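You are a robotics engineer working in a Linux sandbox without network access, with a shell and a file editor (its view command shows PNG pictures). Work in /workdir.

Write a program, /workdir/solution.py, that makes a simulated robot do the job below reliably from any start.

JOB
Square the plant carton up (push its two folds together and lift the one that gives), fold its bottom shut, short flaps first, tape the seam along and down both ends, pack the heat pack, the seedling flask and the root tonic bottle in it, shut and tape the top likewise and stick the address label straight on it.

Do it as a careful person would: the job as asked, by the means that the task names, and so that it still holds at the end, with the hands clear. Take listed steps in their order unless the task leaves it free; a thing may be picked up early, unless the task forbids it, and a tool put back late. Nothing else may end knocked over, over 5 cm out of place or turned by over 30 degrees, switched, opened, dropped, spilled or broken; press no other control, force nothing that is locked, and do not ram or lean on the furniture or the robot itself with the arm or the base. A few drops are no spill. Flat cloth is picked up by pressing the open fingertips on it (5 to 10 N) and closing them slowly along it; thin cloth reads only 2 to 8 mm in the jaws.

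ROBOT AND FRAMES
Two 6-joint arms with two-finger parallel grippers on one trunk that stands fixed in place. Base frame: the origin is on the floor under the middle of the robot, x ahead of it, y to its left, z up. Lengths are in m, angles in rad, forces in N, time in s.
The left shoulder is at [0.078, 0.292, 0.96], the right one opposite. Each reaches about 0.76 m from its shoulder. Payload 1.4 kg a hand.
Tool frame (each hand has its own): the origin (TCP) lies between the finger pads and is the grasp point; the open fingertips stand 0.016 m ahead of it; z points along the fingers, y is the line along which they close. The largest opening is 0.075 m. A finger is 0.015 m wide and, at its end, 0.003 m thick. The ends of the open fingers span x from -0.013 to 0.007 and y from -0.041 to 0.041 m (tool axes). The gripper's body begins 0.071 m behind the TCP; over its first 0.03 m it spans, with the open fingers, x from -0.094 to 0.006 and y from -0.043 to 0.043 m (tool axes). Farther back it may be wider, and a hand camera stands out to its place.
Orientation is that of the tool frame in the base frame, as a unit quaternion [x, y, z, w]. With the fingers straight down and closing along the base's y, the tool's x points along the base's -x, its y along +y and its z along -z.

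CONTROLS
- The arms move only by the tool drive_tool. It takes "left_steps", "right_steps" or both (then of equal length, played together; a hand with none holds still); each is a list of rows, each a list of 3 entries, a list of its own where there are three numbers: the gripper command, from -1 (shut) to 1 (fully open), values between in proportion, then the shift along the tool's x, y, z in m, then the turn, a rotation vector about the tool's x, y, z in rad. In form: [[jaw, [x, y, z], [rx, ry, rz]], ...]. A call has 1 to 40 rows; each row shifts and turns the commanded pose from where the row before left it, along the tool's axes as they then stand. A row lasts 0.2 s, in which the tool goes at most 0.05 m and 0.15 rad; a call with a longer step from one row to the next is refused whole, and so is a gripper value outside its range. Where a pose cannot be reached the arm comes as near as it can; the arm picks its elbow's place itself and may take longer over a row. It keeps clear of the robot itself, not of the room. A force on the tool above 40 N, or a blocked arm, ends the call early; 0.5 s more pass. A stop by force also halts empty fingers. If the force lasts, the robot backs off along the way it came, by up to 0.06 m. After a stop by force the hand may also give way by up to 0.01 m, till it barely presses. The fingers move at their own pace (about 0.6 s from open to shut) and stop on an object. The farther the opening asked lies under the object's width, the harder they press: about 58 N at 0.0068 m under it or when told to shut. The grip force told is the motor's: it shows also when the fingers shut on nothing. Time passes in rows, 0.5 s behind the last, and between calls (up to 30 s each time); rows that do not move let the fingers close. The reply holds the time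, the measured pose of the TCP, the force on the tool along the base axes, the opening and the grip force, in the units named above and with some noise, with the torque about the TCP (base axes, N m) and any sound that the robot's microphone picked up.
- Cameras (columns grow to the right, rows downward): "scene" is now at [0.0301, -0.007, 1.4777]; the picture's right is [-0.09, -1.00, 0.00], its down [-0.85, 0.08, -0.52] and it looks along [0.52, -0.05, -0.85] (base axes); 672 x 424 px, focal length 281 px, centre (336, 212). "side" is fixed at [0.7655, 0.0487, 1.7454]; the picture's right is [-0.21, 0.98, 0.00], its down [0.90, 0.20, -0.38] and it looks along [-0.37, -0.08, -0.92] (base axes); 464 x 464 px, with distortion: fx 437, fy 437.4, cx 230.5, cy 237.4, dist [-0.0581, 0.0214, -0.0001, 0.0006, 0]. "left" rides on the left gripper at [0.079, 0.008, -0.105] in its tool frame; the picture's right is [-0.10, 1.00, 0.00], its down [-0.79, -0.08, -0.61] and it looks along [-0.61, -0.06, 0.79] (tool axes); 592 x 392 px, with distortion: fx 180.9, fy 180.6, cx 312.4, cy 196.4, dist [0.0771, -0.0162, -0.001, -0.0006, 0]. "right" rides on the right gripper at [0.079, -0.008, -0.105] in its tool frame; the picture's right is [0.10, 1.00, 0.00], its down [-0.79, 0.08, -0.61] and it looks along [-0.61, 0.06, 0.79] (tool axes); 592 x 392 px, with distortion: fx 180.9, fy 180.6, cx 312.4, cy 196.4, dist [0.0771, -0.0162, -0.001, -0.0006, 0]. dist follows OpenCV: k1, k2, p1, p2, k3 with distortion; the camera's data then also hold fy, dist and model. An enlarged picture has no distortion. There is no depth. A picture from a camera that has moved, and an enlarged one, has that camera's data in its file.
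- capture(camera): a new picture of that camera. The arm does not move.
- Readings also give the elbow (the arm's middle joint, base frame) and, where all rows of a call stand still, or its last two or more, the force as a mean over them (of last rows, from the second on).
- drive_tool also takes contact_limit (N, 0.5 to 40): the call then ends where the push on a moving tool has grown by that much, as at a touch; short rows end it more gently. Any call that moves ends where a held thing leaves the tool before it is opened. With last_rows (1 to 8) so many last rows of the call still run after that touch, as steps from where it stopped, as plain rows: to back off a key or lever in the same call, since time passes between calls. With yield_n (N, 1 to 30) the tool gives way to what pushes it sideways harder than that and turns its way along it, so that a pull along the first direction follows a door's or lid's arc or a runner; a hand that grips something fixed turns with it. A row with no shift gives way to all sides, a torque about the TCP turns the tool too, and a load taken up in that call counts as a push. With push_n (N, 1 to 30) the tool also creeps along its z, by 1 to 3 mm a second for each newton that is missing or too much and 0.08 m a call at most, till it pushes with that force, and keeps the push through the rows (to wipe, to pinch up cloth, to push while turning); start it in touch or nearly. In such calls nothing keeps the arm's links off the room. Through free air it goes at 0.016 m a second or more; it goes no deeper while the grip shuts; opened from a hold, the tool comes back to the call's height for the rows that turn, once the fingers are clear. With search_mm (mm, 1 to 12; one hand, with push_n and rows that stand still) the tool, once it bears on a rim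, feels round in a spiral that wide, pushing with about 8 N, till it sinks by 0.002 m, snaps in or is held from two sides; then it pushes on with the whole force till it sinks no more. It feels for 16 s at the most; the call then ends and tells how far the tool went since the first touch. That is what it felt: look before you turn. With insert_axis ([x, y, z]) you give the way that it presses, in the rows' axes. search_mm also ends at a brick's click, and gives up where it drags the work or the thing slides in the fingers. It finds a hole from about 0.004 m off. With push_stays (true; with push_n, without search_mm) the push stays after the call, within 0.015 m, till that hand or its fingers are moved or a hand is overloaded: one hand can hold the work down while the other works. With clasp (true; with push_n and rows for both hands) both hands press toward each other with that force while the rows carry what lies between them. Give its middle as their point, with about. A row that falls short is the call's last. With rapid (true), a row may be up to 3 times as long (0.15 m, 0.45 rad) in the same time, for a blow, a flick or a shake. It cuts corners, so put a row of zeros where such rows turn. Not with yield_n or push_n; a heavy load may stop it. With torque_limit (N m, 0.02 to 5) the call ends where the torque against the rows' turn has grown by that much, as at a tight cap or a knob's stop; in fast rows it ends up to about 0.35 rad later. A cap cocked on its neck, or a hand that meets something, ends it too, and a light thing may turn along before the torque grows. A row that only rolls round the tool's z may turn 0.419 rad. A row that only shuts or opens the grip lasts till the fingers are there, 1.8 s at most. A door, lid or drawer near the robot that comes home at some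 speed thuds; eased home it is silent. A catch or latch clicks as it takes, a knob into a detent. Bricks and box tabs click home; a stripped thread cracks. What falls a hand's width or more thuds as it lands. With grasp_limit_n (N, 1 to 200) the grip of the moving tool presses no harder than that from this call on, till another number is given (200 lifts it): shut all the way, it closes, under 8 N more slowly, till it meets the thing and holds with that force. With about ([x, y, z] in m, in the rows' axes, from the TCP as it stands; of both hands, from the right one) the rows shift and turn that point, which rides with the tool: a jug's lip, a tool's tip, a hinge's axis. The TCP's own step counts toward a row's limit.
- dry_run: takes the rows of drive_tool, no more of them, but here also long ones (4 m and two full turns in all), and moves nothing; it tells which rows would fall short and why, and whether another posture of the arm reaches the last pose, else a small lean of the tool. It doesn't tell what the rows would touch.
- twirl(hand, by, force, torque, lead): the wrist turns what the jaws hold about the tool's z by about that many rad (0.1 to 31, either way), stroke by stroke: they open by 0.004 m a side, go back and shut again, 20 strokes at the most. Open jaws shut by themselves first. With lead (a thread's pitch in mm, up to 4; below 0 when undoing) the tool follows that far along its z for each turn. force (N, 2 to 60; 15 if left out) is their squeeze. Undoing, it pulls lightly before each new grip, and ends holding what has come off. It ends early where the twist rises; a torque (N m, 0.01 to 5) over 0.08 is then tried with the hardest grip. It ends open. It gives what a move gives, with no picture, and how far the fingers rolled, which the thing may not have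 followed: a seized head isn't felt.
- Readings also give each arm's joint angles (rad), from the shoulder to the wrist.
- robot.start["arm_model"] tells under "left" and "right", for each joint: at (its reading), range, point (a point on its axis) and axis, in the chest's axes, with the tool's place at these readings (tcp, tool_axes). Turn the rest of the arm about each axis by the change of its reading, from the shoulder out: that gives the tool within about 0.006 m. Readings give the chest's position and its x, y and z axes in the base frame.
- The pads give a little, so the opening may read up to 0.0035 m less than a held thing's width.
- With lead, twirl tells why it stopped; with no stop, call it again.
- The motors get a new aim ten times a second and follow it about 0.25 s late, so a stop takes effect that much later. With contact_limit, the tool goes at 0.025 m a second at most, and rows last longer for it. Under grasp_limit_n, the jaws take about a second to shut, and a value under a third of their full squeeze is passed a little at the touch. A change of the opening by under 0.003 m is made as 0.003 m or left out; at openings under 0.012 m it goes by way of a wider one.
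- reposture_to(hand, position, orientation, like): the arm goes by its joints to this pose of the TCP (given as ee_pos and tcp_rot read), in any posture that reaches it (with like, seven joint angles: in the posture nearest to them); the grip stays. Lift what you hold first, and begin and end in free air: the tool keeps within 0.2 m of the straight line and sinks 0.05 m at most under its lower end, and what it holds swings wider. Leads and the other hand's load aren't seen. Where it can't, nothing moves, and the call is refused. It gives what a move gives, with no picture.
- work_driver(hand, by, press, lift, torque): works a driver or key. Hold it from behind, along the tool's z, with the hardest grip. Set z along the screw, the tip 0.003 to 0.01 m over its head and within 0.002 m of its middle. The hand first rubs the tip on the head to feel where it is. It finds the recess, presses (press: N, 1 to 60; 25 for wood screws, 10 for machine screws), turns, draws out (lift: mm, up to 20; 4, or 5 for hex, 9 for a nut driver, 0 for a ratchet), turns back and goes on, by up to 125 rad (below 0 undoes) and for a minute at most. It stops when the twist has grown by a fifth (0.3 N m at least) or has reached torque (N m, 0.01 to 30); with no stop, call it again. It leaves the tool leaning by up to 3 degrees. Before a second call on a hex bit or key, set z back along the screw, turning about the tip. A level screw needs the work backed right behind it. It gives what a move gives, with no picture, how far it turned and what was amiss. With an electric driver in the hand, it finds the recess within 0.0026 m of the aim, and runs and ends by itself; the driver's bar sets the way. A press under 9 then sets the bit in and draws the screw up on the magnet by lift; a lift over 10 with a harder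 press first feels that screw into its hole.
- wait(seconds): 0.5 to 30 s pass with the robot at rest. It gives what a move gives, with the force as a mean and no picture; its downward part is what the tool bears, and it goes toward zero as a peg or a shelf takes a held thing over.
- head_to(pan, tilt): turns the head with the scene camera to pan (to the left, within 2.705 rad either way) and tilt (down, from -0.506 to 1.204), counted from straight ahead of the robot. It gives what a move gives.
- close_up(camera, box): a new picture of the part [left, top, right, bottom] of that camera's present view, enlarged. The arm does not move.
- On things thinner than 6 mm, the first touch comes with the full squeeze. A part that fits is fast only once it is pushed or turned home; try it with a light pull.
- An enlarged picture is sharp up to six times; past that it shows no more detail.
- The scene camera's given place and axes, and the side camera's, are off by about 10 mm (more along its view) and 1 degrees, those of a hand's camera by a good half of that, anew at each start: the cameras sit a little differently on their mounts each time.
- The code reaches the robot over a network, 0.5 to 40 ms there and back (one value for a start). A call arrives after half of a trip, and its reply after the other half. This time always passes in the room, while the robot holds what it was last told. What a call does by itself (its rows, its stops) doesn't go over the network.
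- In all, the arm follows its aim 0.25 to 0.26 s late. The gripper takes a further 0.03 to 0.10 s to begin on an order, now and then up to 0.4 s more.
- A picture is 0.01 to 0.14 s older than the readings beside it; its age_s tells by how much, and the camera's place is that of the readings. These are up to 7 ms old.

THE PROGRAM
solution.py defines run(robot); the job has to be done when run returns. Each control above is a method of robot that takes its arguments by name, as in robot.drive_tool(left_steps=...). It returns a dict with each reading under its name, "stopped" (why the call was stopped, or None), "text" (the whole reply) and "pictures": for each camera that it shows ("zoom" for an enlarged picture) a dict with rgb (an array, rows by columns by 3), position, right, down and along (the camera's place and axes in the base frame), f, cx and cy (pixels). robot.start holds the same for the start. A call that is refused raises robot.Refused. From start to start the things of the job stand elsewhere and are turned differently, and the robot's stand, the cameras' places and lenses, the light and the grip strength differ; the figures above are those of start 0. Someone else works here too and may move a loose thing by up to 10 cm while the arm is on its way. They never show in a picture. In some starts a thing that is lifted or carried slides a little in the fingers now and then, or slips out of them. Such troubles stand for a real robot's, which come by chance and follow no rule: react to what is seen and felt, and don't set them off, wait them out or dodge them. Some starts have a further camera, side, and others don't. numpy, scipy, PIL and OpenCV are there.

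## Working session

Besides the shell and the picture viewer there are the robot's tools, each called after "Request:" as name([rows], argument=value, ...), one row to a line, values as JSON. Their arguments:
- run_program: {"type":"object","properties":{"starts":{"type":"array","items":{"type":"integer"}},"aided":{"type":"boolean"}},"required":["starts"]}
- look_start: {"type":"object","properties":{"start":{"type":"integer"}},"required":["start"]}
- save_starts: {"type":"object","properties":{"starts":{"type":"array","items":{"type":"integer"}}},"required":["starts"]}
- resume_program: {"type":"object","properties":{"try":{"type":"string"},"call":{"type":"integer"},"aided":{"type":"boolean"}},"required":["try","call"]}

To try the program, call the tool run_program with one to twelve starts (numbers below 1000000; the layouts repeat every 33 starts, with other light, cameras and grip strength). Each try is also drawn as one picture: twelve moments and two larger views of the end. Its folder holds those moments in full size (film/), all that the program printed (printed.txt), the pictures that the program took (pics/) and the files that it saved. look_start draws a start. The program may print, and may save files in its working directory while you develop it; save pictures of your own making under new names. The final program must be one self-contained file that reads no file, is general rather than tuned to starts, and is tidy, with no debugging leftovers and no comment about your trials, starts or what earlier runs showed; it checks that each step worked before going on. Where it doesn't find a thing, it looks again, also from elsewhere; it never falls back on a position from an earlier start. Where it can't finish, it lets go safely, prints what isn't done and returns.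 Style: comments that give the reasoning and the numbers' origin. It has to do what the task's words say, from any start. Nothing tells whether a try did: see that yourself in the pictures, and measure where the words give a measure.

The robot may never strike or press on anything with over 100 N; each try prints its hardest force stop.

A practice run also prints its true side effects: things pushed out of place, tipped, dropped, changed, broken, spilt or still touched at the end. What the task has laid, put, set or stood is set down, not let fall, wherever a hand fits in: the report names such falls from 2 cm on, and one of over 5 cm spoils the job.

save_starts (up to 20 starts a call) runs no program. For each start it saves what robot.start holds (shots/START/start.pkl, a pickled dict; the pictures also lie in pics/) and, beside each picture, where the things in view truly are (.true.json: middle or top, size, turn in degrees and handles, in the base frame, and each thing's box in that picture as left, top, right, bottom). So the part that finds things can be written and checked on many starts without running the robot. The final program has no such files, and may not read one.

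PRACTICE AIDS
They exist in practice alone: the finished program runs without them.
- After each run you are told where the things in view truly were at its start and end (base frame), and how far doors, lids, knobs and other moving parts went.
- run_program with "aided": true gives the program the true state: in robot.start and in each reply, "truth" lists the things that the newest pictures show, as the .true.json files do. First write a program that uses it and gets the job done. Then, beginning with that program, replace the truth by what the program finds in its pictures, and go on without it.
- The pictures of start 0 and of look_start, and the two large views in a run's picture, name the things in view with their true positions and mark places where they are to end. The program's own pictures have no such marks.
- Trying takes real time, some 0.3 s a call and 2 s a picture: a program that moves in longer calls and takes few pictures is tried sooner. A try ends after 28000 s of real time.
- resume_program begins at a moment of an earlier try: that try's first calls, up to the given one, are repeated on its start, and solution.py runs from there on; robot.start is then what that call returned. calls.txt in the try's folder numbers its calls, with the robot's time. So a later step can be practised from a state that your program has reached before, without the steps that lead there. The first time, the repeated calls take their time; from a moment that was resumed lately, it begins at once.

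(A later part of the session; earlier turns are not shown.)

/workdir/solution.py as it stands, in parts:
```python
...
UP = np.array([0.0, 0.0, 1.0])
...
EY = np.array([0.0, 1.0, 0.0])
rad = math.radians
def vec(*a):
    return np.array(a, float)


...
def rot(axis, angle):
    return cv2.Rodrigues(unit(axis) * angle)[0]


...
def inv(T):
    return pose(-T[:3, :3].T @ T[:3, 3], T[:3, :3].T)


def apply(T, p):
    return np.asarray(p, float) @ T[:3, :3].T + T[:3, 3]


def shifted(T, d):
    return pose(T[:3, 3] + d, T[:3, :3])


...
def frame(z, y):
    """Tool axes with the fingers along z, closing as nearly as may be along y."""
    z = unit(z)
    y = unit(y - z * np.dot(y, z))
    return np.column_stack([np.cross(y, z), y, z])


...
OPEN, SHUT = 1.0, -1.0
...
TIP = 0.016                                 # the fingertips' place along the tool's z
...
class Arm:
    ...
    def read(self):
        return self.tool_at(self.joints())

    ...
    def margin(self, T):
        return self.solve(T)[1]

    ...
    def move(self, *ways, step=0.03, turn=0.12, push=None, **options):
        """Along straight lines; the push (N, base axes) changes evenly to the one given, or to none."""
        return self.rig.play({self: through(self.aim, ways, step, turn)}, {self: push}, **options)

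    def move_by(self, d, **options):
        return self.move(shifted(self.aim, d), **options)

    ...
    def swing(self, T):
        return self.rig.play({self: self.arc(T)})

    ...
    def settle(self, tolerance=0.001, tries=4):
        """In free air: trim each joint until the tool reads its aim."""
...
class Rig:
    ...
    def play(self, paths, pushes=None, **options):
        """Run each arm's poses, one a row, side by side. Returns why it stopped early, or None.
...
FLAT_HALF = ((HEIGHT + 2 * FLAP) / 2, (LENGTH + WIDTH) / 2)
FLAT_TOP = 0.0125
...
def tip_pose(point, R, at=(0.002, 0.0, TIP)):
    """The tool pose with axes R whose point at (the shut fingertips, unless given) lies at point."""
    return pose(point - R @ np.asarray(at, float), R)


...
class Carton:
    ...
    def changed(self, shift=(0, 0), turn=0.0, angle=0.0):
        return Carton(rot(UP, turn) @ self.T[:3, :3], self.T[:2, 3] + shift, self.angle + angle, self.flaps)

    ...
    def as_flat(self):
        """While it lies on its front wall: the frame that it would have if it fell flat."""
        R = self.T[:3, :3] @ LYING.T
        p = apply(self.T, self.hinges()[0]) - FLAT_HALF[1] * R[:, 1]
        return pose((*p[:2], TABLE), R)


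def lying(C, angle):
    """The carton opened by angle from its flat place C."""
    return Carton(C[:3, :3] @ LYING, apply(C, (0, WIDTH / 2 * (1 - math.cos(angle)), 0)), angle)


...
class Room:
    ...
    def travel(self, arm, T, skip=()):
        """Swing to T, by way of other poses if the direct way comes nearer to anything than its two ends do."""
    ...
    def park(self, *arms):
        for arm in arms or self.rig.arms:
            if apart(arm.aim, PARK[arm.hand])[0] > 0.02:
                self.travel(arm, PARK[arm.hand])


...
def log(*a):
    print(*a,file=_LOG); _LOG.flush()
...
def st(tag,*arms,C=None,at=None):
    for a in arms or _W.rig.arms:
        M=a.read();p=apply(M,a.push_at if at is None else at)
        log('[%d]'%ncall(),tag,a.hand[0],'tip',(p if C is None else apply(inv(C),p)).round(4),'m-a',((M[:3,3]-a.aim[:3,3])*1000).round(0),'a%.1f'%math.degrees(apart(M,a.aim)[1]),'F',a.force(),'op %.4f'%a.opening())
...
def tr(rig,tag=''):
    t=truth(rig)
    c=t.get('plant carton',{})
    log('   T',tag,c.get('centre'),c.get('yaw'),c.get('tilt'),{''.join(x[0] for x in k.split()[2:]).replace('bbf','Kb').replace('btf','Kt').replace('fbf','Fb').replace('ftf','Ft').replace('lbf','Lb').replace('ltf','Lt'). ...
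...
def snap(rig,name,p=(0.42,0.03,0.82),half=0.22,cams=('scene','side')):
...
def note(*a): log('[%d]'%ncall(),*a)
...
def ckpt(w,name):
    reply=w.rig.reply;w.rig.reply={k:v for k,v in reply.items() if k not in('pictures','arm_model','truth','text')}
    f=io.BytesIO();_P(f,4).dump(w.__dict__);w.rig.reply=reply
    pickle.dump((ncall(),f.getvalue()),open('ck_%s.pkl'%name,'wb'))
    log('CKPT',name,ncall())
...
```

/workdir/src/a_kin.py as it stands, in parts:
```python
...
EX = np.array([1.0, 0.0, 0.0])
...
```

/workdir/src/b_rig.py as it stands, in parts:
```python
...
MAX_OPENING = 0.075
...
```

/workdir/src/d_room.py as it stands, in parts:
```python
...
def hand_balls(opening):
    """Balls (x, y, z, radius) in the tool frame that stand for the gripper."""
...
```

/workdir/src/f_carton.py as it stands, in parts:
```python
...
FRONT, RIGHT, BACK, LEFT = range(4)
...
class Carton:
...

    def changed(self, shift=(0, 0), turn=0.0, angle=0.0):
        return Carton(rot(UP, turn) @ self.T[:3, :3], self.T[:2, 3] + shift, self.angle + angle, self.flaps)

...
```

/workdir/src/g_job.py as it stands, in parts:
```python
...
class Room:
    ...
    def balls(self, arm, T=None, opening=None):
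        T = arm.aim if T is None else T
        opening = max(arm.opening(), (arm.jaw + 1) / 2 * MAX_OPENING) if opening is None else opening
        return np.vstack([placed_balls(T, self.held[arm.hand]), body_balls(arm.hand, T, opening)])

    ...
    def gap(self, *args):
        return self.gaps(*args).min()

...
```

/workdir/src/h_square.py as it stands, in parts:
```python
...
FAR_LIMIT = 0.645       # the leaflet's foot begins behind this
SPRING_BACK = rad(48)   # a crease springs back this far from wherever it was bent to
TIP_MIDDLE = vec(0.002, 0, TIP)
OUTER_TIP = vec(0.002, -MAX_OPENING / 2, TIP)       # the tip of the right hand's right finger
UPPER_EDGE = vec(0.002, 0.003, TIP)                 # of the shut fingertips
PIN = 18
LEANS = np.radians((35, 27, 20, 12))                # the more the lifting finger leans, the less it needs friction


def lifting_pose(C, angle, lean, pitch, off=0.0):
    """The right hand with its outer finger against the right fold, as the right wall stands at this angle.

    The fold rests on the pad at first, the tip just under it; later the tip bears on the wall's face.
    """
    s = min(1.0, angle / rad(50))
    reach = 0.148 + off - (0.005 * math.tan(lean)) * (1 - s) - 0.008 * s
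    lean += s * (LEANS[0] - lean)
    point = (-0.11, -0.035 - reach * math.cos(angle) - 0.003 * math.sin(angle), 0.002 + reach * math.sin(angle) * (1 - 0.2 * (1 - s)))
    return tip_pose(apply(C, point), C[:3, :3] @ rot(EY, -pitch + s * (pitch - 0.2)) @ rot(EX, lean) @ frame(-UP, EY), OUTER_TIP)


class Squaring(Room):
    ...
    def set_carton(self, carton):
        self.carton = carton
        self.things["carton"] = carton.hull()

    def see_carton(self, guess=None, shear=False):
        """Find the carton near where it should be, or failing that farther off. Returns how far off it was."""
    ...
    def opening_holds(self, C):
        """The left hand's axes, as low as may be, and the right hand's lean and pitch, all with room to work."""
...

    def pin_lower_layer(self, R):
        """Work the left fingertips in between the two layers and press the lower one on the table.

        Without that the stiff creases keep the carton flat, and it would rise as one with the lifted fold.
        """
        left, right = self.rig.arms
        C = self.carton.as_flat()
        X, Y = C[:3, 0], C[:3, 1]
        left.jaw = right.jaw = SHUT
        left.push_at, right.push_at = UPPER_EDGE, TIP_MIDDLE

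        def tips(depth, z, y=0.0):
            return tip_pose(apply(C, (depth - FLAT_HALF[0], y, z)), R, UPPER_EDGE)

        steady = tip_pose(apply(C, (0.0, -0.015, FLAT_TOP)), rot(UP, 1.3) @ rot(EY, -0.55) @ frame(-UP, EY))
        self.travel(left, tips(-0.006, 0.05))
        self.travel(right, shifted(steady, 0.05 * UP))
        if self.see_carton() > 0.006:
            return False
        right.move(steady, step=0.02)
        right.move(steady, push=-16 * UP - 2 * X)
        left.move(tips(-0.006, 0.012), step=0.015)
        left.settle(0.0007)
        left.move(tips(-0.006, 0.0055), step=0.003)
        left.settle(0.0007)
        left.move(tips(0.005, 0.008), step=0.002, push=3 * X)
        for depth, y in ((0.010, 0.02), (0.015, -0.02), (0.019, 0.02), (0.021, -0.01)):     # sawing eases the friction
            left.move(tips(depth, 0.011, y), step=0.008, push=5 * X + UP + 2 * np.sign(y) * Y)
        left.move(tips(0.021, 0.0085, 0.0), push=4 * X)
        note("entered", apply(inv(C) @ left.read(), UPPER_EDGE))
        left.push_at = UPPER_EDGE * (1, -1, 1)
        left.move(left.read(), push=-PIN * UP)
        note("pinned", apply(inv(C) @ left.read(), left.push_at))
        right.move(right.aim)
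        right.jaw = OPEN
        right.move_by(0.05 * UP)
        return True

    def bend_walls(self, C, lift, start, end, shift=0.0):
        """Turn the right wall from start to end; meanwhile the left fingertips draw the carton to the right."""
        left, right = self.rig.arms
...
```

```bash
cd /workdir
python3 - <<'E'
import re
p='src/h_square.py';s=open(p).read()
i=s.index('    def pin_lower_layer');
s=s[:i]+'''    def pin_lower_layer(self, R):
        """Work the left fingertips in between the two layers and press the lower one on the table.

        Without that the stiff creases keep the carton flat, and it would rise as one with the lifted fold.
        """
        left, right = self.rig.arms
        C = self.carton.as_flat()
        X, Y = C[:3, 0], C[:3, 1]
        left.jaw, right.jaw = SHUT, OPEN
        left.push_at, right.push_at = UPPER_EDGE, TIP_MIDDLE

        def tips(depth, z, y=0.0):
            return tip_pose(apply(C, (depth - FLAT_HALF[0], y, z)), R, UPPER_EDGE)

        steady = max((tip_pose(apply(C, (0.0, -0.02, FLAT_TOP)), rot(UP, heading) @ rot(EY, -lean) @ frame(-UP, EY))
                      for heading in (1.3, 1.1, 0.9) for lean in (0.55, 0.7)),
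                     key=lambda T: min(right.margin(shifted(T, 0.05 * UP)), 0.15))
        self.travel(left, tips(-0.006, 0.05))
        self.travel(right, shifted(steady, 0.05 * UP))
        if self.see_carton() > 0.006:
            return False
        right.move(steady, step=0.02)
        right.move(steady, push=-22 * UP - 4 * X)
        left.move(tips(-0.006, 0.012), step=0.015)
        left.settle(0.0007)
        left.move(tips(-0.006, 0.0055), step=0.003)
        left.settle(0.0007)
        before = right.read()[:3, 3]
        left.move(tips(0.005, 0.008), step=0.002, push=3 * X)
        for depth, y in ((0.010, 0.02), (0.015, -0.02), (0.019, 0.02), (0.021, -0.01)):     # sawing eases the friction
            left.move(tips(depth, 0.011, y), step=0.008, push=5 * X + UP + 2 * np.sign(y) * Y)
        left.move(tips(0.021, 0.0085, 0.0), push=4 * X)
        note("entered", apply(inv(C) @ left.read(), UPPER_EDGE), "slid", right.read()[:3, 3] - before)
        left.push_at = LOWER_EDGE
        left.move(left.read(), push=-PIN * UP)
        note("pinned", apply(inv(C) @ left.read(), left.push_at))
        right.move(right.aim)
        right.move_by(0.05 * UP)
        return True

    def lift_fold(self, C, lift):
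        right = self.rig.right
        right.push_at = OUTER_TIP
        beside = lifting_pose(C, 0.0, *lift, 0.01)
        self.travel(right, shifted(beside, 0.09 * UP))
        right.move(shifted(beside, 0.01 * UP))
        right.settle()
        right.move(beside, step=0.004)
        right.move(lifting_pose(C, 0.0, *lift), step=0.003, push=6 * C[:3, 1])

    def bend_walls(self, C, lift, start, end):
        """Turn the right wall from start to end, and follow it back as far as it springs."""
        right, Y = self.rig.right, C[:3, 1]
        angles = np.linspace(start, end, math.ceil((end - start) / rad(3)) + 1)[1:]
        # The creases yield at about 3 N across the wall; a squeeze keeps the fold from slipping off the pad.
        self.rig.play({right: [lifting_pose(C, a, *lift) for a in angles]},
                      {right: [3 * (UP * math.cos(a) + Y * math.sin(a)) + 6 * Y * max(0, math.cos(a)) ** 4 for a in angles]})
        if DEBUG: DEBUG("bent")
        self.rig.play({right: [lifting_pose(C, a, *lift) for a in np.linspace(end, end - SPRING_BACK - rad(12), 13)]})

    def pin_open_tube(self, R):
        """The left fingertips press on the floor of the half-open tube, where no wall will swing."""
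        left, C = self.rig.left, self.carton.as_flat()
        left.jaw, left.push_at = SHUT, LOWER_EDGE
        outside, inside = (tip_pose(apply(C, (x, 0.05, 0.02)), R, LOWER_EDGE) for x in (-0.14, -0.085))
        self.travel(left, outside, ("carton",))
        left.move(inside, shifted(inside, -0.016 * UP), step=0.015)
        left.move(left.aim, push=-8 * UP)
'''
s=s.replace('PIN = 18\n','LOWER_EDGE = vec(0.002, -0.003, TIP)\nPIN = 18\nDEBUG = None\n')
open(p,'w').write(s)
E
cat > exp/e24.py <<'E'
def main(w):
    global DEBUG
    rig,eyes=w.rig,w.eyes
    L,R=rig.arms
    def DEBUG(tag): snap(rig,tag,cams=('scene','side')); tr(rig)
    C=w.carton.as_flat();Y=C[:3,1]
    RL,lift=w.opening_holds(C);log(RL,lift)
    log(w.pin_lower_layer(RL));tr(rig)
    w.see_carton();C=w.carton.as_flat();Y=C[:3,1]
    w.lift_fold(C,lift);st('touch',C=C)
    w.bend_walls(C,lift,0,rad(95))
    L.move(L.aim);L.move_by(0.01*UP-0.03*C[:3,0]);R.move_by(-0.03*Y+0.05*UP)
    w.set_carton(lying(C,rad(45)));w.see_carton(shear=True);DEBUG('rest')
    w.pin_open_tube(RL);C=w.carton.as_flat();Y=C[:3,1]
    R.move_by(-0.08*Y)
    L.move(L.aim,push=-8*UP-3*Y);L.move_by(-0.075*Y,step=0.01,push=-8*UP-3*Y);L.move(L.aim,push=-10*UP)
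    w.see_carton(w.carton.changed(-0.075*Y[:2]),shear=True);DEBUG('dragged')
    C=w.carton.as_flat();Y=C[:3,1];a=w.carton.angle-rad(10)
    w.travel(R,lifting_pose(C,a,*lift),('carton',))
    w.bend_walls(C,lift,a,rad(137))
    L.move(L.aim);L.move_by(0.015*UP-0.06*C[:3,0]);R.move_by(-0.03*Y+0.05*UP)
    w.set_carton(lying(C,rad(87)));w.park();w.see_carton(shear=True);DEBUG('square')
    ckpt(w,'square')
E
./mk exp/e24.py 30 laid
```

```text
resume try runs/030_start17 call 60
```

Request:
resume_program(try="runs/030_start17", call=60, aided=true)

```text
start 17: the program ran to its end; ended at 174 s after 63 calls; force stops 0; side effects: none; picture: runs/034_start17/film.png
truly, at the start (base frame, m): plant carton middle [0.467, 0.049, 0.742], turned -86.0 degrees; heat pack middle [0.593, 0.217, 0.751], turned 60.0 degrees; plant carton inside top [0.418, 0.046, 0.818], turned -86.0 degrees; seedling flask middle [0.442, 0.234, 0.779], turned 173.0 degrees; root tonic bottle middle [0.711, 0.214, 0.781], turned 143.0 degrees; address label middle [0.585, -0.263, 0.815], turned -128.0 degrees; plant carton back bottom flap middle [0.383, -0.106, 0.751], turned to 0.0 degrees (shut 90.0, open 0.0); plant carton front bottom flap middle [0.374, 0.044, 0.742], turned to 0.0 degrees (shut 90.0, open 0.0); plant carton left bottom flap middle [0.375, 0.079, 0.748], turned to 0.0 degrees (shut 90.0, open 0.0); plant carton back wall middle [0.477, -0.1, 0.751], turned to 178.0 degrees (shut 90.0, open 0.0); plant carton left wall middle [0.465, 0.085, 0.748], turned to 2.0 degrees (shut 90.0, open 0.0); plant carton back top flap middle [0.57, -0.094, 0.751], turned to 0.0 degrees (shut 90.0, open 0.0); plant carton front top flap middle [0.561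, 0.055, 0.742], turned to 0.0 degrees (shut 90.0, open 0.0); plant carton left top flap middle [0.555, 0.09, 0.748], turned to 0.0 degrees (shut 90.0, open 0.0); green tape gun middle [0.517, 0.37, 0.769], turned 1.0 degrees
truly, at the end (base frame, m): plant carton middle [0.515, 0.096, 0.742], turned -104.0 degrees; heat pack middle [0.594, 0.245, 0.751], turned 61.0 degrees; seedling flask middle [0.447, 0.255, 0.779], turned 176.0 degrees; root tonic bottle middle [0.711, 0.214, 0.781], turned 143.0 degrees; address label middle [0.585, -0.263, 0.815], turned -128.0 degrees; plant carton right bottom flap middle [0.394, -0.022, 0.81], turned to 1.4 degrees (shut 90.0, open 0.0); plant carton back bottom flap middle [0.408, 0.054, 0.879], turned to 1.0 degrees (shut 90.0, open 0.0); plant carton back wall middle [0.499, 0.032, 0.88], turned to 116.5 degrees (shut 90.0, open 0.0); plant carton right wall middle [0.481, -0.044, 0.81], turned to 63.5 degrees (shut 90.0, open 0.0); plant carton front bottom flap middle [0.424, 0.119, 0.742], turned to 0.0 degrees (shut 90.0, open 0.0); plant carton back top flap middle [0.591, 0.009, 0.88], turned to 0.0 degrees (shut 90.0, open 0.0); plant carton right top flap middle [0.568, -0.066, 0.81], turned to -0.0 degrees (shut 90.0, open 0.0); plant carton left bottom flap middle [0.447, 0.194, 0.812], turned to 0.4 degrees (shut 90.0, open 0.0); plant carton left wall middle [0.534, 0.172, 0.812], turned to 63.5 degrees (shut 90.0, open 0.0); plant carton front top flap middle [0.606, 0.074, 0.742], turned to 0.0 degrees (shut 90.0, open 0.0); plant carton left top flap middle [0.621, 0.151, 0.812], turned to 0.3 degrees (shut 90.0, open 0.0)
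truly, parts that move: plant carton back bottom flap turns from 90 (shut) to 0 (open) degrees: 0 at the start, -6.4 to 1 on the way, 1 at the end; plant carton front bottom flap turns from 90 (shut) to 0 (open) degrees: 0 at the start, -0.1 to 1.2 on the way, 0 at the end; plant carton left bottom flap turns from 90 (shut) to 0 (open) degrees: 0 at the start, 0 to 0.4 on the way, 0.4 at the end; plant carton back wall turns from 90 (shut) to 0 (open) degrees: 178 at the start, 62.8 to 178 on the way, 116.5 at the end; plant carton left wall turns from 90 (shut) to 0 (open) degrees: 2 at the start, 2 to 117.2 on the way, 63.5 at the end; plant carton back top flap turns from 90 (shut) to 0 (open) degrees: 0 at the start, 0 to 0 on the way, 0 at the end; plant carton front top flap turns from 90 (shut) to 0 (open) degrees: 0 at the start, 0 to 0 on the way, 0 at the end; plant carton left top flap turns from 90 (shut) to 0 (open) degrees: 0 at the start, 0 to 0.3 on the way, 0.3 at the end
EXC arm.hand])
    ~~~~~~~~~~~^^^^^^^^^^^^^^^^^^^^^
  File "solution.py", line 996, in travel
    raise Failed("the %s arm finds no free way" % arm.hand)
<run_path>.Failed: the left arm finds no free way
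```

```bash
cd /workdir; R=$(./last); cat $R/log.txt; ./mont 2 760 $R/s_*.png
```

```text
[[-0.1987  0.5194  0.8311]
 [ 0.9801  0.1053  0.1685]
 [ 0.      0.848  -0.5299]] (np.float64(0.6108652381980153), 0.2)
[63] carton False [ 0.5059 -0.0166  0.7461] 2.0 fill 0.967 off 0.0006
[81] entered [-0.1153 -0.0004  0.0087] slid [0.0023 0.0016 0.    ]
[82] pinned [-0.1219 -0.001  -0.0005]
True
   T  [0.503, 0.058, 0.742] -89.0 0 {'Kb': -3.9, 'Kt': 0.0, 'bw': 177.3, 'Fb': -0.1, 'Ft': 0.0, 'Lb': 0.4, 'Lt': 0.0, 'lw': 2.7}
[85] carton False [ 0.5115 -0.0141  0.7461] 2.0 fill 0.966 off 0.0103
[93] touch l tip [-0.127  -0.0068 -0.0002] m-a [-3. -0. -4.] a1.2 F [-1.6  1.7 14.6] op 0.0000
[93] touch r tip [-0.1078 -0.1785  0.0054] m-a [2. 1. 4.] a1.0 F [ 3.  -6.9  1.3] op 0.0751
   T  [0.503, 0.059, 0.743] -89.0 1 {'Kb': 0.9, 'Kt': 0.0, 'bw': 84.4, 'Fb': 1.2, 'Ft': 0.0, 'Lb': 0.4, 'lw': 95.6, 'Rb': 2.0, 'Rt': -0.0, 'rw': 95.6}
[102] carton False [ 0.5135 -0.0028  0.7805] 29.601759255859122 fill 0.951 off 0.0325
   T  [0.504, 0.06, 0.742] -90.0 0 {'Kb': 0.9, 'Kt': 0.0, 'bw': 149.7, 'Fb': 0.1, 'Ft': 0.0, 'Lb': 0.4, 'lw': 30.3, 'Rb': -1.3, 'Rt': -0.0}
[112] carton False [ 0.5313 -0.0048  0.7818] 30.67605512172942 fill 0.941 off 0.0819
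[113] carton True [ 0.5266 -0.0045  0.7838] 32.466548231513244 fill 0.944 off 0.0827
   T  [0.52, 0.057, 0.742] -86.0 0 {'Kb': 1.0, 'Kt': 0.0, 'bw': 150.4, 'Fb': -0.0, 'Ft': 0.0, 'Lb': 0.4, 'Lt': 0.0, 'lw': 29.6, 'Rb': -1.3, 'Rt': -0.0}
  !! call 117 drive_tool None ['right hand out of reach, approached as far as the arm can: row 32 (row 32: the arm would meet the other arm; short by 0.005 m and 0.0 rad)']
   T  [0.522, 0.06, 0.743] -85.0 1 {'Kb': 1.0, 'Kt': 0.0, 'bw': 62.9, 'Fb': 1.0, 'Ft': 0.0, 'Lb': 0.4, 'lw': 117.1, 'Rb': -13.2, 'Rt': -0.0, 'rw': 117.1}
  !! call 120 drive_tool None ['right hand out of reach, approached as far as the arm can: row 1 (row 1: the arm would meet the other arm; short by 0.034 m and 0.0 rad)']
  !! call 121 drive_tool None ['left hand out of reach, approached as far as the arm can: row 1 (row 1: the arm would meet the other arm; short by 0.027 m and 0.07 rad)']
Traceback (most recent call last):
  File "solution.py", line 1294, in run
    try: main(w)
         ~~~~^^^
  File "solution.py", line 1337, in main
    w.set_carton(lying(C,rad(87)));w.park();w.see_carton(shear=True);DEBUG('square')
                                   ~~~~~~^^
  File "solution.py", line 1004, in park
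    self.travel(arm, PARK[arm.hand])
    ~~~~~~~~~~~^^^^^^^^^^^^^^^^^^^^^
  File "solution.py", line 996, in travel
    raise Failed("the %s arm finds no free way" % arm.hand)
<run_path>.Failed: the left arm finds no free way
```

View /tmp/a.png

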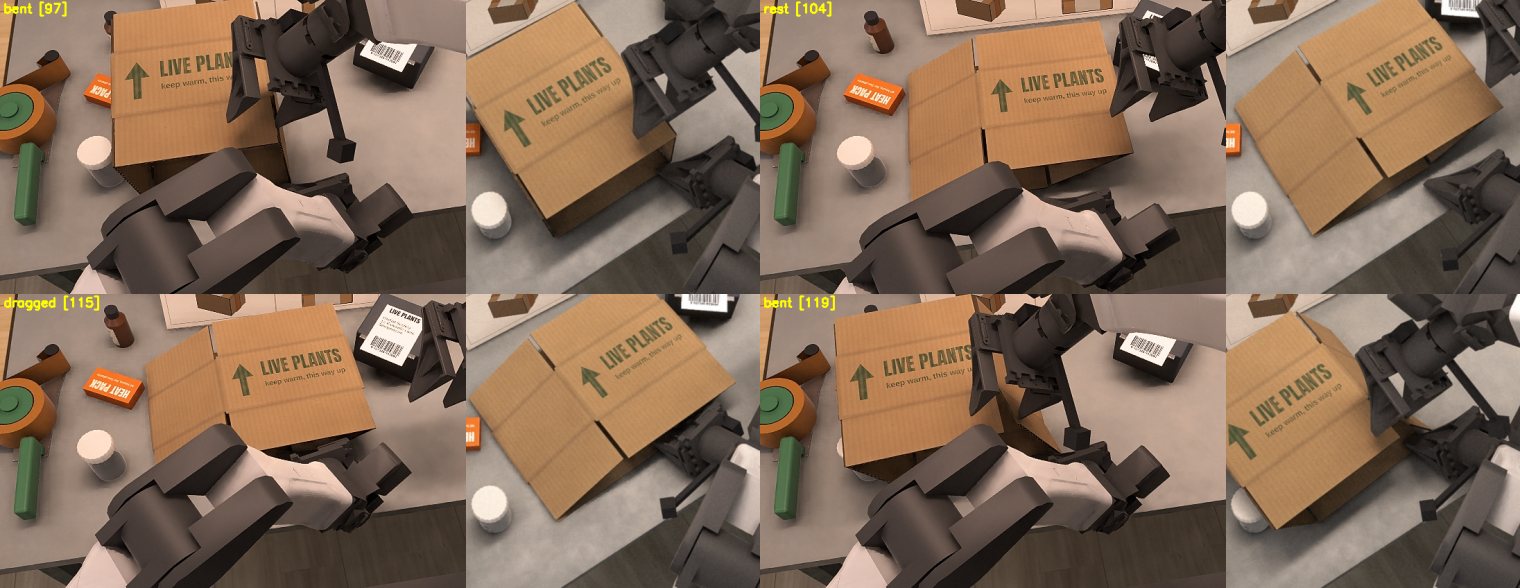

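```bash
cd /workdir; cat > /tmp/q.py <<'E'
import pickle,sys,glob
for n in sys.argv[1:]:
    R=glob.glob('/workdir/runs/%03d_*'%int(n))[0]
    rec=pickle.load(open(R+'/rec.pkl','rb'));out=[];last=None
    for r in rec:
        t={x['name']:x for x in r['r'].get('truth',[])}
        a=t.get('plant carton left wall',t.get('plant carton right wall',{})).get('now')
        if a!=last: out.append('%d:%s t%.1f=%s'%(r['n'],r['name'][0],r['last']['time'],a))
        last=a
    print(n,' '.join(out))
E
python3 /tmp/q.py 22 23 24 31 32 33 34
```

```text
22 85:d t105.7=2.0 86:d t111.3=None 89:d t116.9=2.0 122:d t151.5=7.6 125:d t153.0=16.0 128:d t154.9=28.3 131:d t157.4=46.8 133:c t157.4=46.9
23 134:d t159.8=15.6 136:d t163.7=63.3 138:d t166.5=29.5 140:d t170.4=85.2 143:d t173.3=48.1 145:w t183.9=47.7 147:d t187.3=100.1 150:d t190.3=57.3 152:d t194.2=115.8 155:d t197.4=67.5 158:w t218.1=67.2
24 160:d t221.3=36.6 163:w t242.0=35.9 165:d t247.8=116.5 167:w t278.4=117.2 168:w t308.9=117.6 170:d t314.7=41.6 172:d t320.8=121.0 173:d t321.7=129.2 176:d t322.8=135.0 182:d t326.1=120.0 183:d t331.2=87.2
31 
32 61:d t99.5=2.0
33 61:d t100.0=2.0 91:d t136.6=2.1 92:d t138.5=18.2 95:d t140.8=45.8 98:d t143.9=79.7 101:d t147.4=27.3
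34 61:d t99.9=2.0 84:d t128.9=2.7 87:d t133.2=2.8 93:d t138.7=2.4 94:d t145.8=95.5 95:c t145.8=95.6 98:d t149.1=31.3 99:d t150.0=30.5 100:d t151.0=30.3 106:d t155.1=29.4 110:d t159.9=29.6 117:d t169.9=117.1 121:d t171.5=117.2 122:d t172.7=90.8 123:d t173.6=63.9
```

```bash
cd /workdir
python3 - <<'E'
p='src/f_carton.py';s=open(p).read()
s=s.replace('''    def changed(self, shift''','''    def gaps(self, balls):
        """Each ball's distance from the nearest wall or flap."""
        plates = self.plates()
        axes = np.stack([plates[:, i] - plates[:, 0] for i in (4, 2, 1)], 1)
        size = np.linalg.norm(axes, axis=2)
        p = np.einsum("pij,pbj->pbi", axes / size[..., None], balls[:, :3] - plates.mean(1)[:, None])
        return np.linalg.norm(np.maximum(np.abs(p) - size[:, None] / 2, 0), axis=2).min(0) - balls[:, 3]

    def moved(self, T):
        """The same carton with its middle at T, on the table or not."""
        other = copy.copy(self)
        other.T = T
        return other

    def changed(self, shift''')
open(p,'w').write(s)

p='src/g_job.py';s=open(p).read()
s+='''
    def room_on(self, arm, way, cartons, opening, floor):
        """The least room along a way on which the fingertips, and nothing else, touch the carton.

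        Near the tips the room is counted in proportion, as an angle. Gives up once it is under floor.
        """
        room = min(arm.margin(T) for T in way) / 8
        depth = (TIP - hand_balls(opening)[:, 2]) / 0.07
        for T, carton in zip(way, cartons):
            if room < floor:
                break
            gaps = carton.gaps(self.balls(arm, T, opening)[len(self.held[arm.hand]):])
            gaps[:len(depth)] = np.where(depth > 0.2, gaps[:len(depth)] / np.clip(depth, 0.2, 1), 1)
            room = min(room, gaps.min(), self.gap(arm, T, ("arm", "carton"), opening))
        return room

    def best_ways(self, options, cartons, opening, enough=0.02):
        """Of each arm's ways (a pose for each of these states of the carton) the one, or the pair, with most room.

        The options come in the order of preference. Returns the index for each arm, and the room.
        """
        ranked = []
        for arm, ways in options.items():
            rooms = []
            for way in ways:
                rooms.append(min(enough, self.room_on(arm, way, cartons, opening, max(rooms, default=-1) - 0.012)))
                if rooms.count(enough) == 12:
                    break
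            ranked.append([(i, rooms[i], [self.balls(arm, T, opening) for T in ways[i]])
                           for i in sorted(range(len(rooms)), key=lambda i: -rooms[i])[:12]])
        if len(ranked) == 1:
            return ranked[0][0][:2]
        best = (None, None, -1.0)
        for i, room_i, balls_i in ranked[0]:
            for k, room_k, balls_k in ranked[1]:
                if min(room_i, room_k) > best[2]:
                    room = min(room_i, room_k, min(map(balls_gap, balls_i, balls_k)) - 0.015)
                    best = max(best, (i, k, room), key=lambda b: b[2])
        return best
'''
open(p,'w').write(s)

p='src/h_square.py';s=open(p).read()
s=s.replace("def lifting_pose(C, angle, lean, pitch, off=0.0):","def lifting_pose(C, angle, lean, pitch, off=0.0, x=-0.11):").replace("point = (-0.11, -0.035","point = (x, -0.035")
i=s.index('    def bend_walls');
s=s[:i]+'''    def bend_walls(self, C, lift, start, end, x):
        """Turn the right wall from start to end, follow it back as it springs, and take both hands off."""
        (left, right), Y = self.rig.arms, C[:3, 1]
        angles = np.linspace(start, end, math.ceil((end - start) / rad(3)) + 1)[1:]
        # The creases yield at about 3 N across the wall; a squeeze keeps the fold from slipping off the pad.
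        self.rig.play({right: [lifting_pose(C, a, *lift, x=x) for a in angles]},
                      {right: [3 * (UP * math.cos(a) + Y * math.sin(a)) + 6 * Y * max(0, math.cos(a)) ** 4 for a in angles]})
        if DEBUG: DEBUG("bent")
        rest = rest_angle(end)
        right.move(*(lifting_pose(C, a, *lift, x=x) for a in np.linspace(end, rest + rad(5), 11)))
        right.move(shifted(right.aim, -0.04 * Y), shifted(right.aim, -0.06 * Y + 0.05 * UP), step=0.015)
        left.move(left.aim)
        out = -FLAT_HALF[0] - 0.008 - apply(inv(C) @ left.aim, LOWER_EDGE)[0]
        left.move(shifted(left.aim, 0.012 * UP), shifted(left.aim, 0.03 * UP + out * C[:3, 0]), step=0.015)
        self.set_carton(lying(C, rest))

    def push_tube_right(self, distance):
        """The left fingertips push the leaning left wall, so that it has room to swing out on that side."""
        left, C, angle = self.rig.left, self.carton.as_flat(), self.carton.angle
        Y = C[:3, 1]
        left.jaw, left.push_at = OPEN, TIP_MIDDLE
        ways = [[tip_pose(apply(C, (0, FLAT_HALF[1] + 0.008 - z / math.tan(angle), z)) - d * Y,
                          C[:3, :3] @ rot(EY, -pitch) @ rot(EX, -lean) @ frame(-UP, side * EX)) for d in (-0.01, distance)]
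                for z in (0.06, 0.08) for lean in (0.35, 0.55, 0.15) for pitch in (0.0,) for side in (1, -1)]
        cartons = [self.carton, self.carton.changed(-distance * Y[:2])]
        i, room = self.best_ways({left: ways}, cartons, MAX_OPENING)
        note("push", i, room)
        self.travel(left, shifted(ways[i][0], 0.07 * UP + 0.02 * Y))
        left.move(*ways[i], step=0.012)
        left.move_by(0.02 * Y + 0.07 * UP)
        self.set_carton(cartons[1])

    def overbend(self, R, lift):
        """Pin the floor of the half-open tube and bend the walls on past square, as far as they spring back."""
        (left, right), C, angle = self.rig.arms, self.carton.as_flat(), self.carton.angle
        left.jaw, left.push_at, right.push_at = SHUT, LOWER_EDGE, OUTER_TIP
        outside, inside = (tip_pose(apply(C, (x, 0.045, 0.02)), R, LOWER_EDGE) for x in (-0.14, -0.095))
        beside = shifted(lifting_pose(C, angle, *lift, x=0.0), -0.025 * C[:3, 1])
        self.travel(right, shifted(beside, 0.04 * UP - 0.02 * C[:3, 1]))
        self.travel(left, shifted(outside, 0.02 * UP))
        left.move(outside, inside, shifted(inside, -0.016 * UP), step=0.015)
        left.move(left.aim, push=-12 * UP)
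        right.move(beside, step=0.015)
        self.bend_walls(C, lift, angle, OVERBEND, 0.0)
'''
s=s.replace('''SPRING_BACK = rad(48)   # a crease springs back this far from wherever it was bent to
''','''OVERBEND = rad(137)     # as far as the walls go
''').replace('''def lifting_pose''','''def rest_angle(bent):
    """Where the walls come to rest after they were bent this far."""
    return 0.73 * (bent - rad(20))


def lifting_pose''',1)
open(p,'w').write(s)
E
cat > exp/e24.py <<'E'
def main(w):
    global DEBUG
    rig,eyes=w.rig,w.eyes
    L,R=rig.arms
    def DEBUG(tag): snap(rig,tag,cams=('scene','side')); tr(rig)
    C=w.carton.as_flat();Y=C[:3,1]
    RL,lift=w.opening_holds(C)
    log(w.pin_lower_layer(RL));tr(rig)
    w.see_carton();C=w.carton.as_flat();Y=C[:3,1]
    w.lift_fold(C,lift);st('touch',C=C)
    w.bend_walls(C,lift,0,rad(95),-0.11)
    w.park(R);w.see_carton(shear=True);DEBUG('rest')
    w.push_tube_right(0.095);w.park(L)
    w.see_carton(shear=True);DEBUG('pushed')
    w.overbend(RL,lift)
    w.park(R,L);w.see_carton(shear=True);DEBUG('square')
    ckpt(w,'square')
E
./mk exp/e24.py 30 laid
```

```text
resume try runs/030_start17 call 60
```

Request:
resume_program(try="runs/030_start17", call=60, aided=true)

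```text
start 17: the program ran to its end; ended at 211 s after 68 calls; force stops 0; side effects: none; picture: runs/035_start17/film.png
truly, at the start (base frame, m): plant carton middle [0.467, 0.049, 0.742], turned -86.0 degrees; heat pack middle [0.593, 0.217, 0.751], turned 60.0 degrees; plant carton inside top [0.418, 0.046, 0.818], turned -86.0 degrees; seedling flask middle [0.442, 0.234, 0.779], turned 173.0 degrees; root tonic bottle middle [0.711, 0.214, 0.781], turned 143.0 degrees; address label middle [0.585, -0.263, 0.815], turned -128.0 degrees; plant carton back bottom flap middle [0.383, -0.106, 0.751], turned to 0.0 degrees (shut 90.0, open 0.0); plant carton front bottom flap middle [0.374, 0.044, 0.742], turned to 0.0 degrees (shut 90.0, open 0.0); plant carton left bottom flap middle [0.375, 0.079, 0.748], turned to 0.0 degrees (shut 90.0, open 0.0); plant carton back wall middle [0.477, -0.1, 0.751], turned to 178.0 degrees (shut 90.0, open 0.0); plant carton left wall middle [0.465, 0.085, 0.748], turned to 2.0 degrees (shut 90.0, open 0.0); plant carton back top flap middle [0.57, -0.094, 0.751], turned to 0.0 degrees (shut 90.0, open 0.0); plant carton front top flap middle [0.561, 0.055, 0.742], turned to 0.0 degrees (shut 90.0, open 0.0); plant carton left top flap middle [0.555, 0.09, 0.748], turned to 0.0 degrees (shut 90.0, open 0.0); green tape gun middle [0.517, 0.37, 0.769], turned 1.0 degrees
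truly, at the end (base frame, m): plant carton middle [0.516, 0.044, 0.742], turned -86.0 degrees; heat pack middle [0.593, 0.225, 0.751], turned 61.0 degrees; plant carton inside top [0.466, 0.041, 0.819], turned -86.0 degrees; seedling flask middle [0.442, 0.234, 0.779], turned 173.0 degrees; root tonic bottle middle [0.711, 0.214, 0.781], turned 143.0 degrees; address label middle [0.585, -0.263, 0.815], turned -128.0 degrees; pot deck middle [0.518, -0.595, 0.754], turned -2.0 degrees; parts block middle [0.408, -0.82, 0.748], turned -90.0 degrees; green tape gun middle [0.517, 0.37, 0.769], turned 1.0 degrees; level float middle [0.408, -0.863, 0.789], turned -90.0 degrees
truly, parts that move: plant carton back bottom flap turns from 90 (shut) to 0 (open) degrees: 0 at the start, -6.6 to 0.5 on the way, -1 at the end; plant carton front bottom flap turns from 90 (shut) to 0 (open) degrees: 0 at the start, -0.1 to 1 on the way, -0 at the end; plant carton left bottom flap turns from 90 (shut) to 0 (open) degrees: 0 at the start, 0 to 0.4 on the way, 0.4 at the end; plant carton back wall turns from 90 (shut) to 0 (open) degrees: 178 at the start, 86.3 to 178 on the way, 157.3 at the end; plant carton left wall turns from 90 (shut) to 0 (open) degrees: 2 at the start, 2 to 93.7 on the way, 22.7 at the end; plant carton back top flap turns from 90 (shut) to 0 (open) degrees: 0 at the start, -0.2 to 0 on the way, -0.2 at the end; plant carton front top flap turns from 90 (shut) to 0 (open) degrees: 0 at the start, 0 to 0.5 on the way, 0.5 at the end; plant carton left top flap turns from 90 (shut) to 0 (open) degrees: 0 at the start, 0 to 0.1 on the way, 0.1 at the end
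```

```bash
cd /workdir; R=$(./last); cat $R/log.txt; ./mont 2 700 $R/s_*.png
```

```text
[63] carton False [ 0.5059 -0.0166  0.7461] 2.0 fill 0.966 off 0.0006
[81] entered [-0.115  -0.0014  0.0086] slid [ 0.002   0.0015 -0.0002]
[82] pinned [-0.1213 -0.0015 -0.0003]
True
   T  [0.503, 0.058, 0.742] -90.0 0 {'Kb': -4.0, 'Kt': 0.0, 'bw': 177.2, 'Fb': -0.1, 'Ft': 0.1, 'Lb': 0.4, 'Lt': 0.0, 'lw': 2.8}
[85] carton False [ 0.5109 -0.0141  0.7461] 2.0 fill 0.967 off 0.0106
[89] touch l tip [-0.1261 -0.0081 -0.0002] m-a [-3.  0. -4.] a0.7 F [-0.1 -2.1 13.8] op 0.0000
[89] touch r tip [-0.1132 -0.1762  0.0022] m-a [-3.  3.  1.] a0.9 F [-1.1 -5.   1.2] op 0.0751
   T  [0.503, 0.058, 0.742] -90.0 0 {'Kb': -1.3, 'Kt': 0.0, 'bw': 86.3, 'Fb': -0.0, 'Ft': 0.0, 'Lb': 0.4, 'lw': 93.7, 'Rb': 5.3, 'Rt': -0.0, 'rw': 93.7}
[99] carton False [0.5092 0.0016 0.7896] 37.919364768032075 fill 0.945 off 0.0332
   T  [0.503, 0.058, 0.742] -90.0 0 {'Kb': -1.3, 'Kt': 0.0, 'bw': 143.4, 'Fb': -0.0, 'Ft': 0.0, 'Lb': 0.4, 'Lt': 0.0, 'lw': 36.6, 'Rb': 1.3, 'Rt': -0.0}
[101] push 2 0.02
[106] carton False [ 0.5191 -0.0241  0.7692] 20.014433670193846 fill 0.959 off 0.0883
[107] carton True [ 0.5197 -0.0246  0.7678] 18.94013780432356 fill 0.963 off 0.0890
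   T  [0.505, 0.043, 0.742] -87.0 0 {}
   T  [0.516, 0.044, 0.742] -86.0 0 {'Kb': -1.0, 'Kt': -0.2, 'bw': 157.3, 'Fb': -0.0, 'Ft': 0.5, 'Lb': 0.4, 'Lt': 0.1, 'lw': 22.7, 'Rb': 0.9, 'Rt': 1.2}
[125] carton False [ 0.5313 -0.0229  0.7712] 21.668445291695917 fill 0.962 off 0.1294
[126] carton True [ 0.5299 -0.0222  0.7716] 22.026543913652674 fill 0.960 off 0.1287
   T  [0.516, 0.044, 0.742] -86.0 0 {}
CKPT square 128
```

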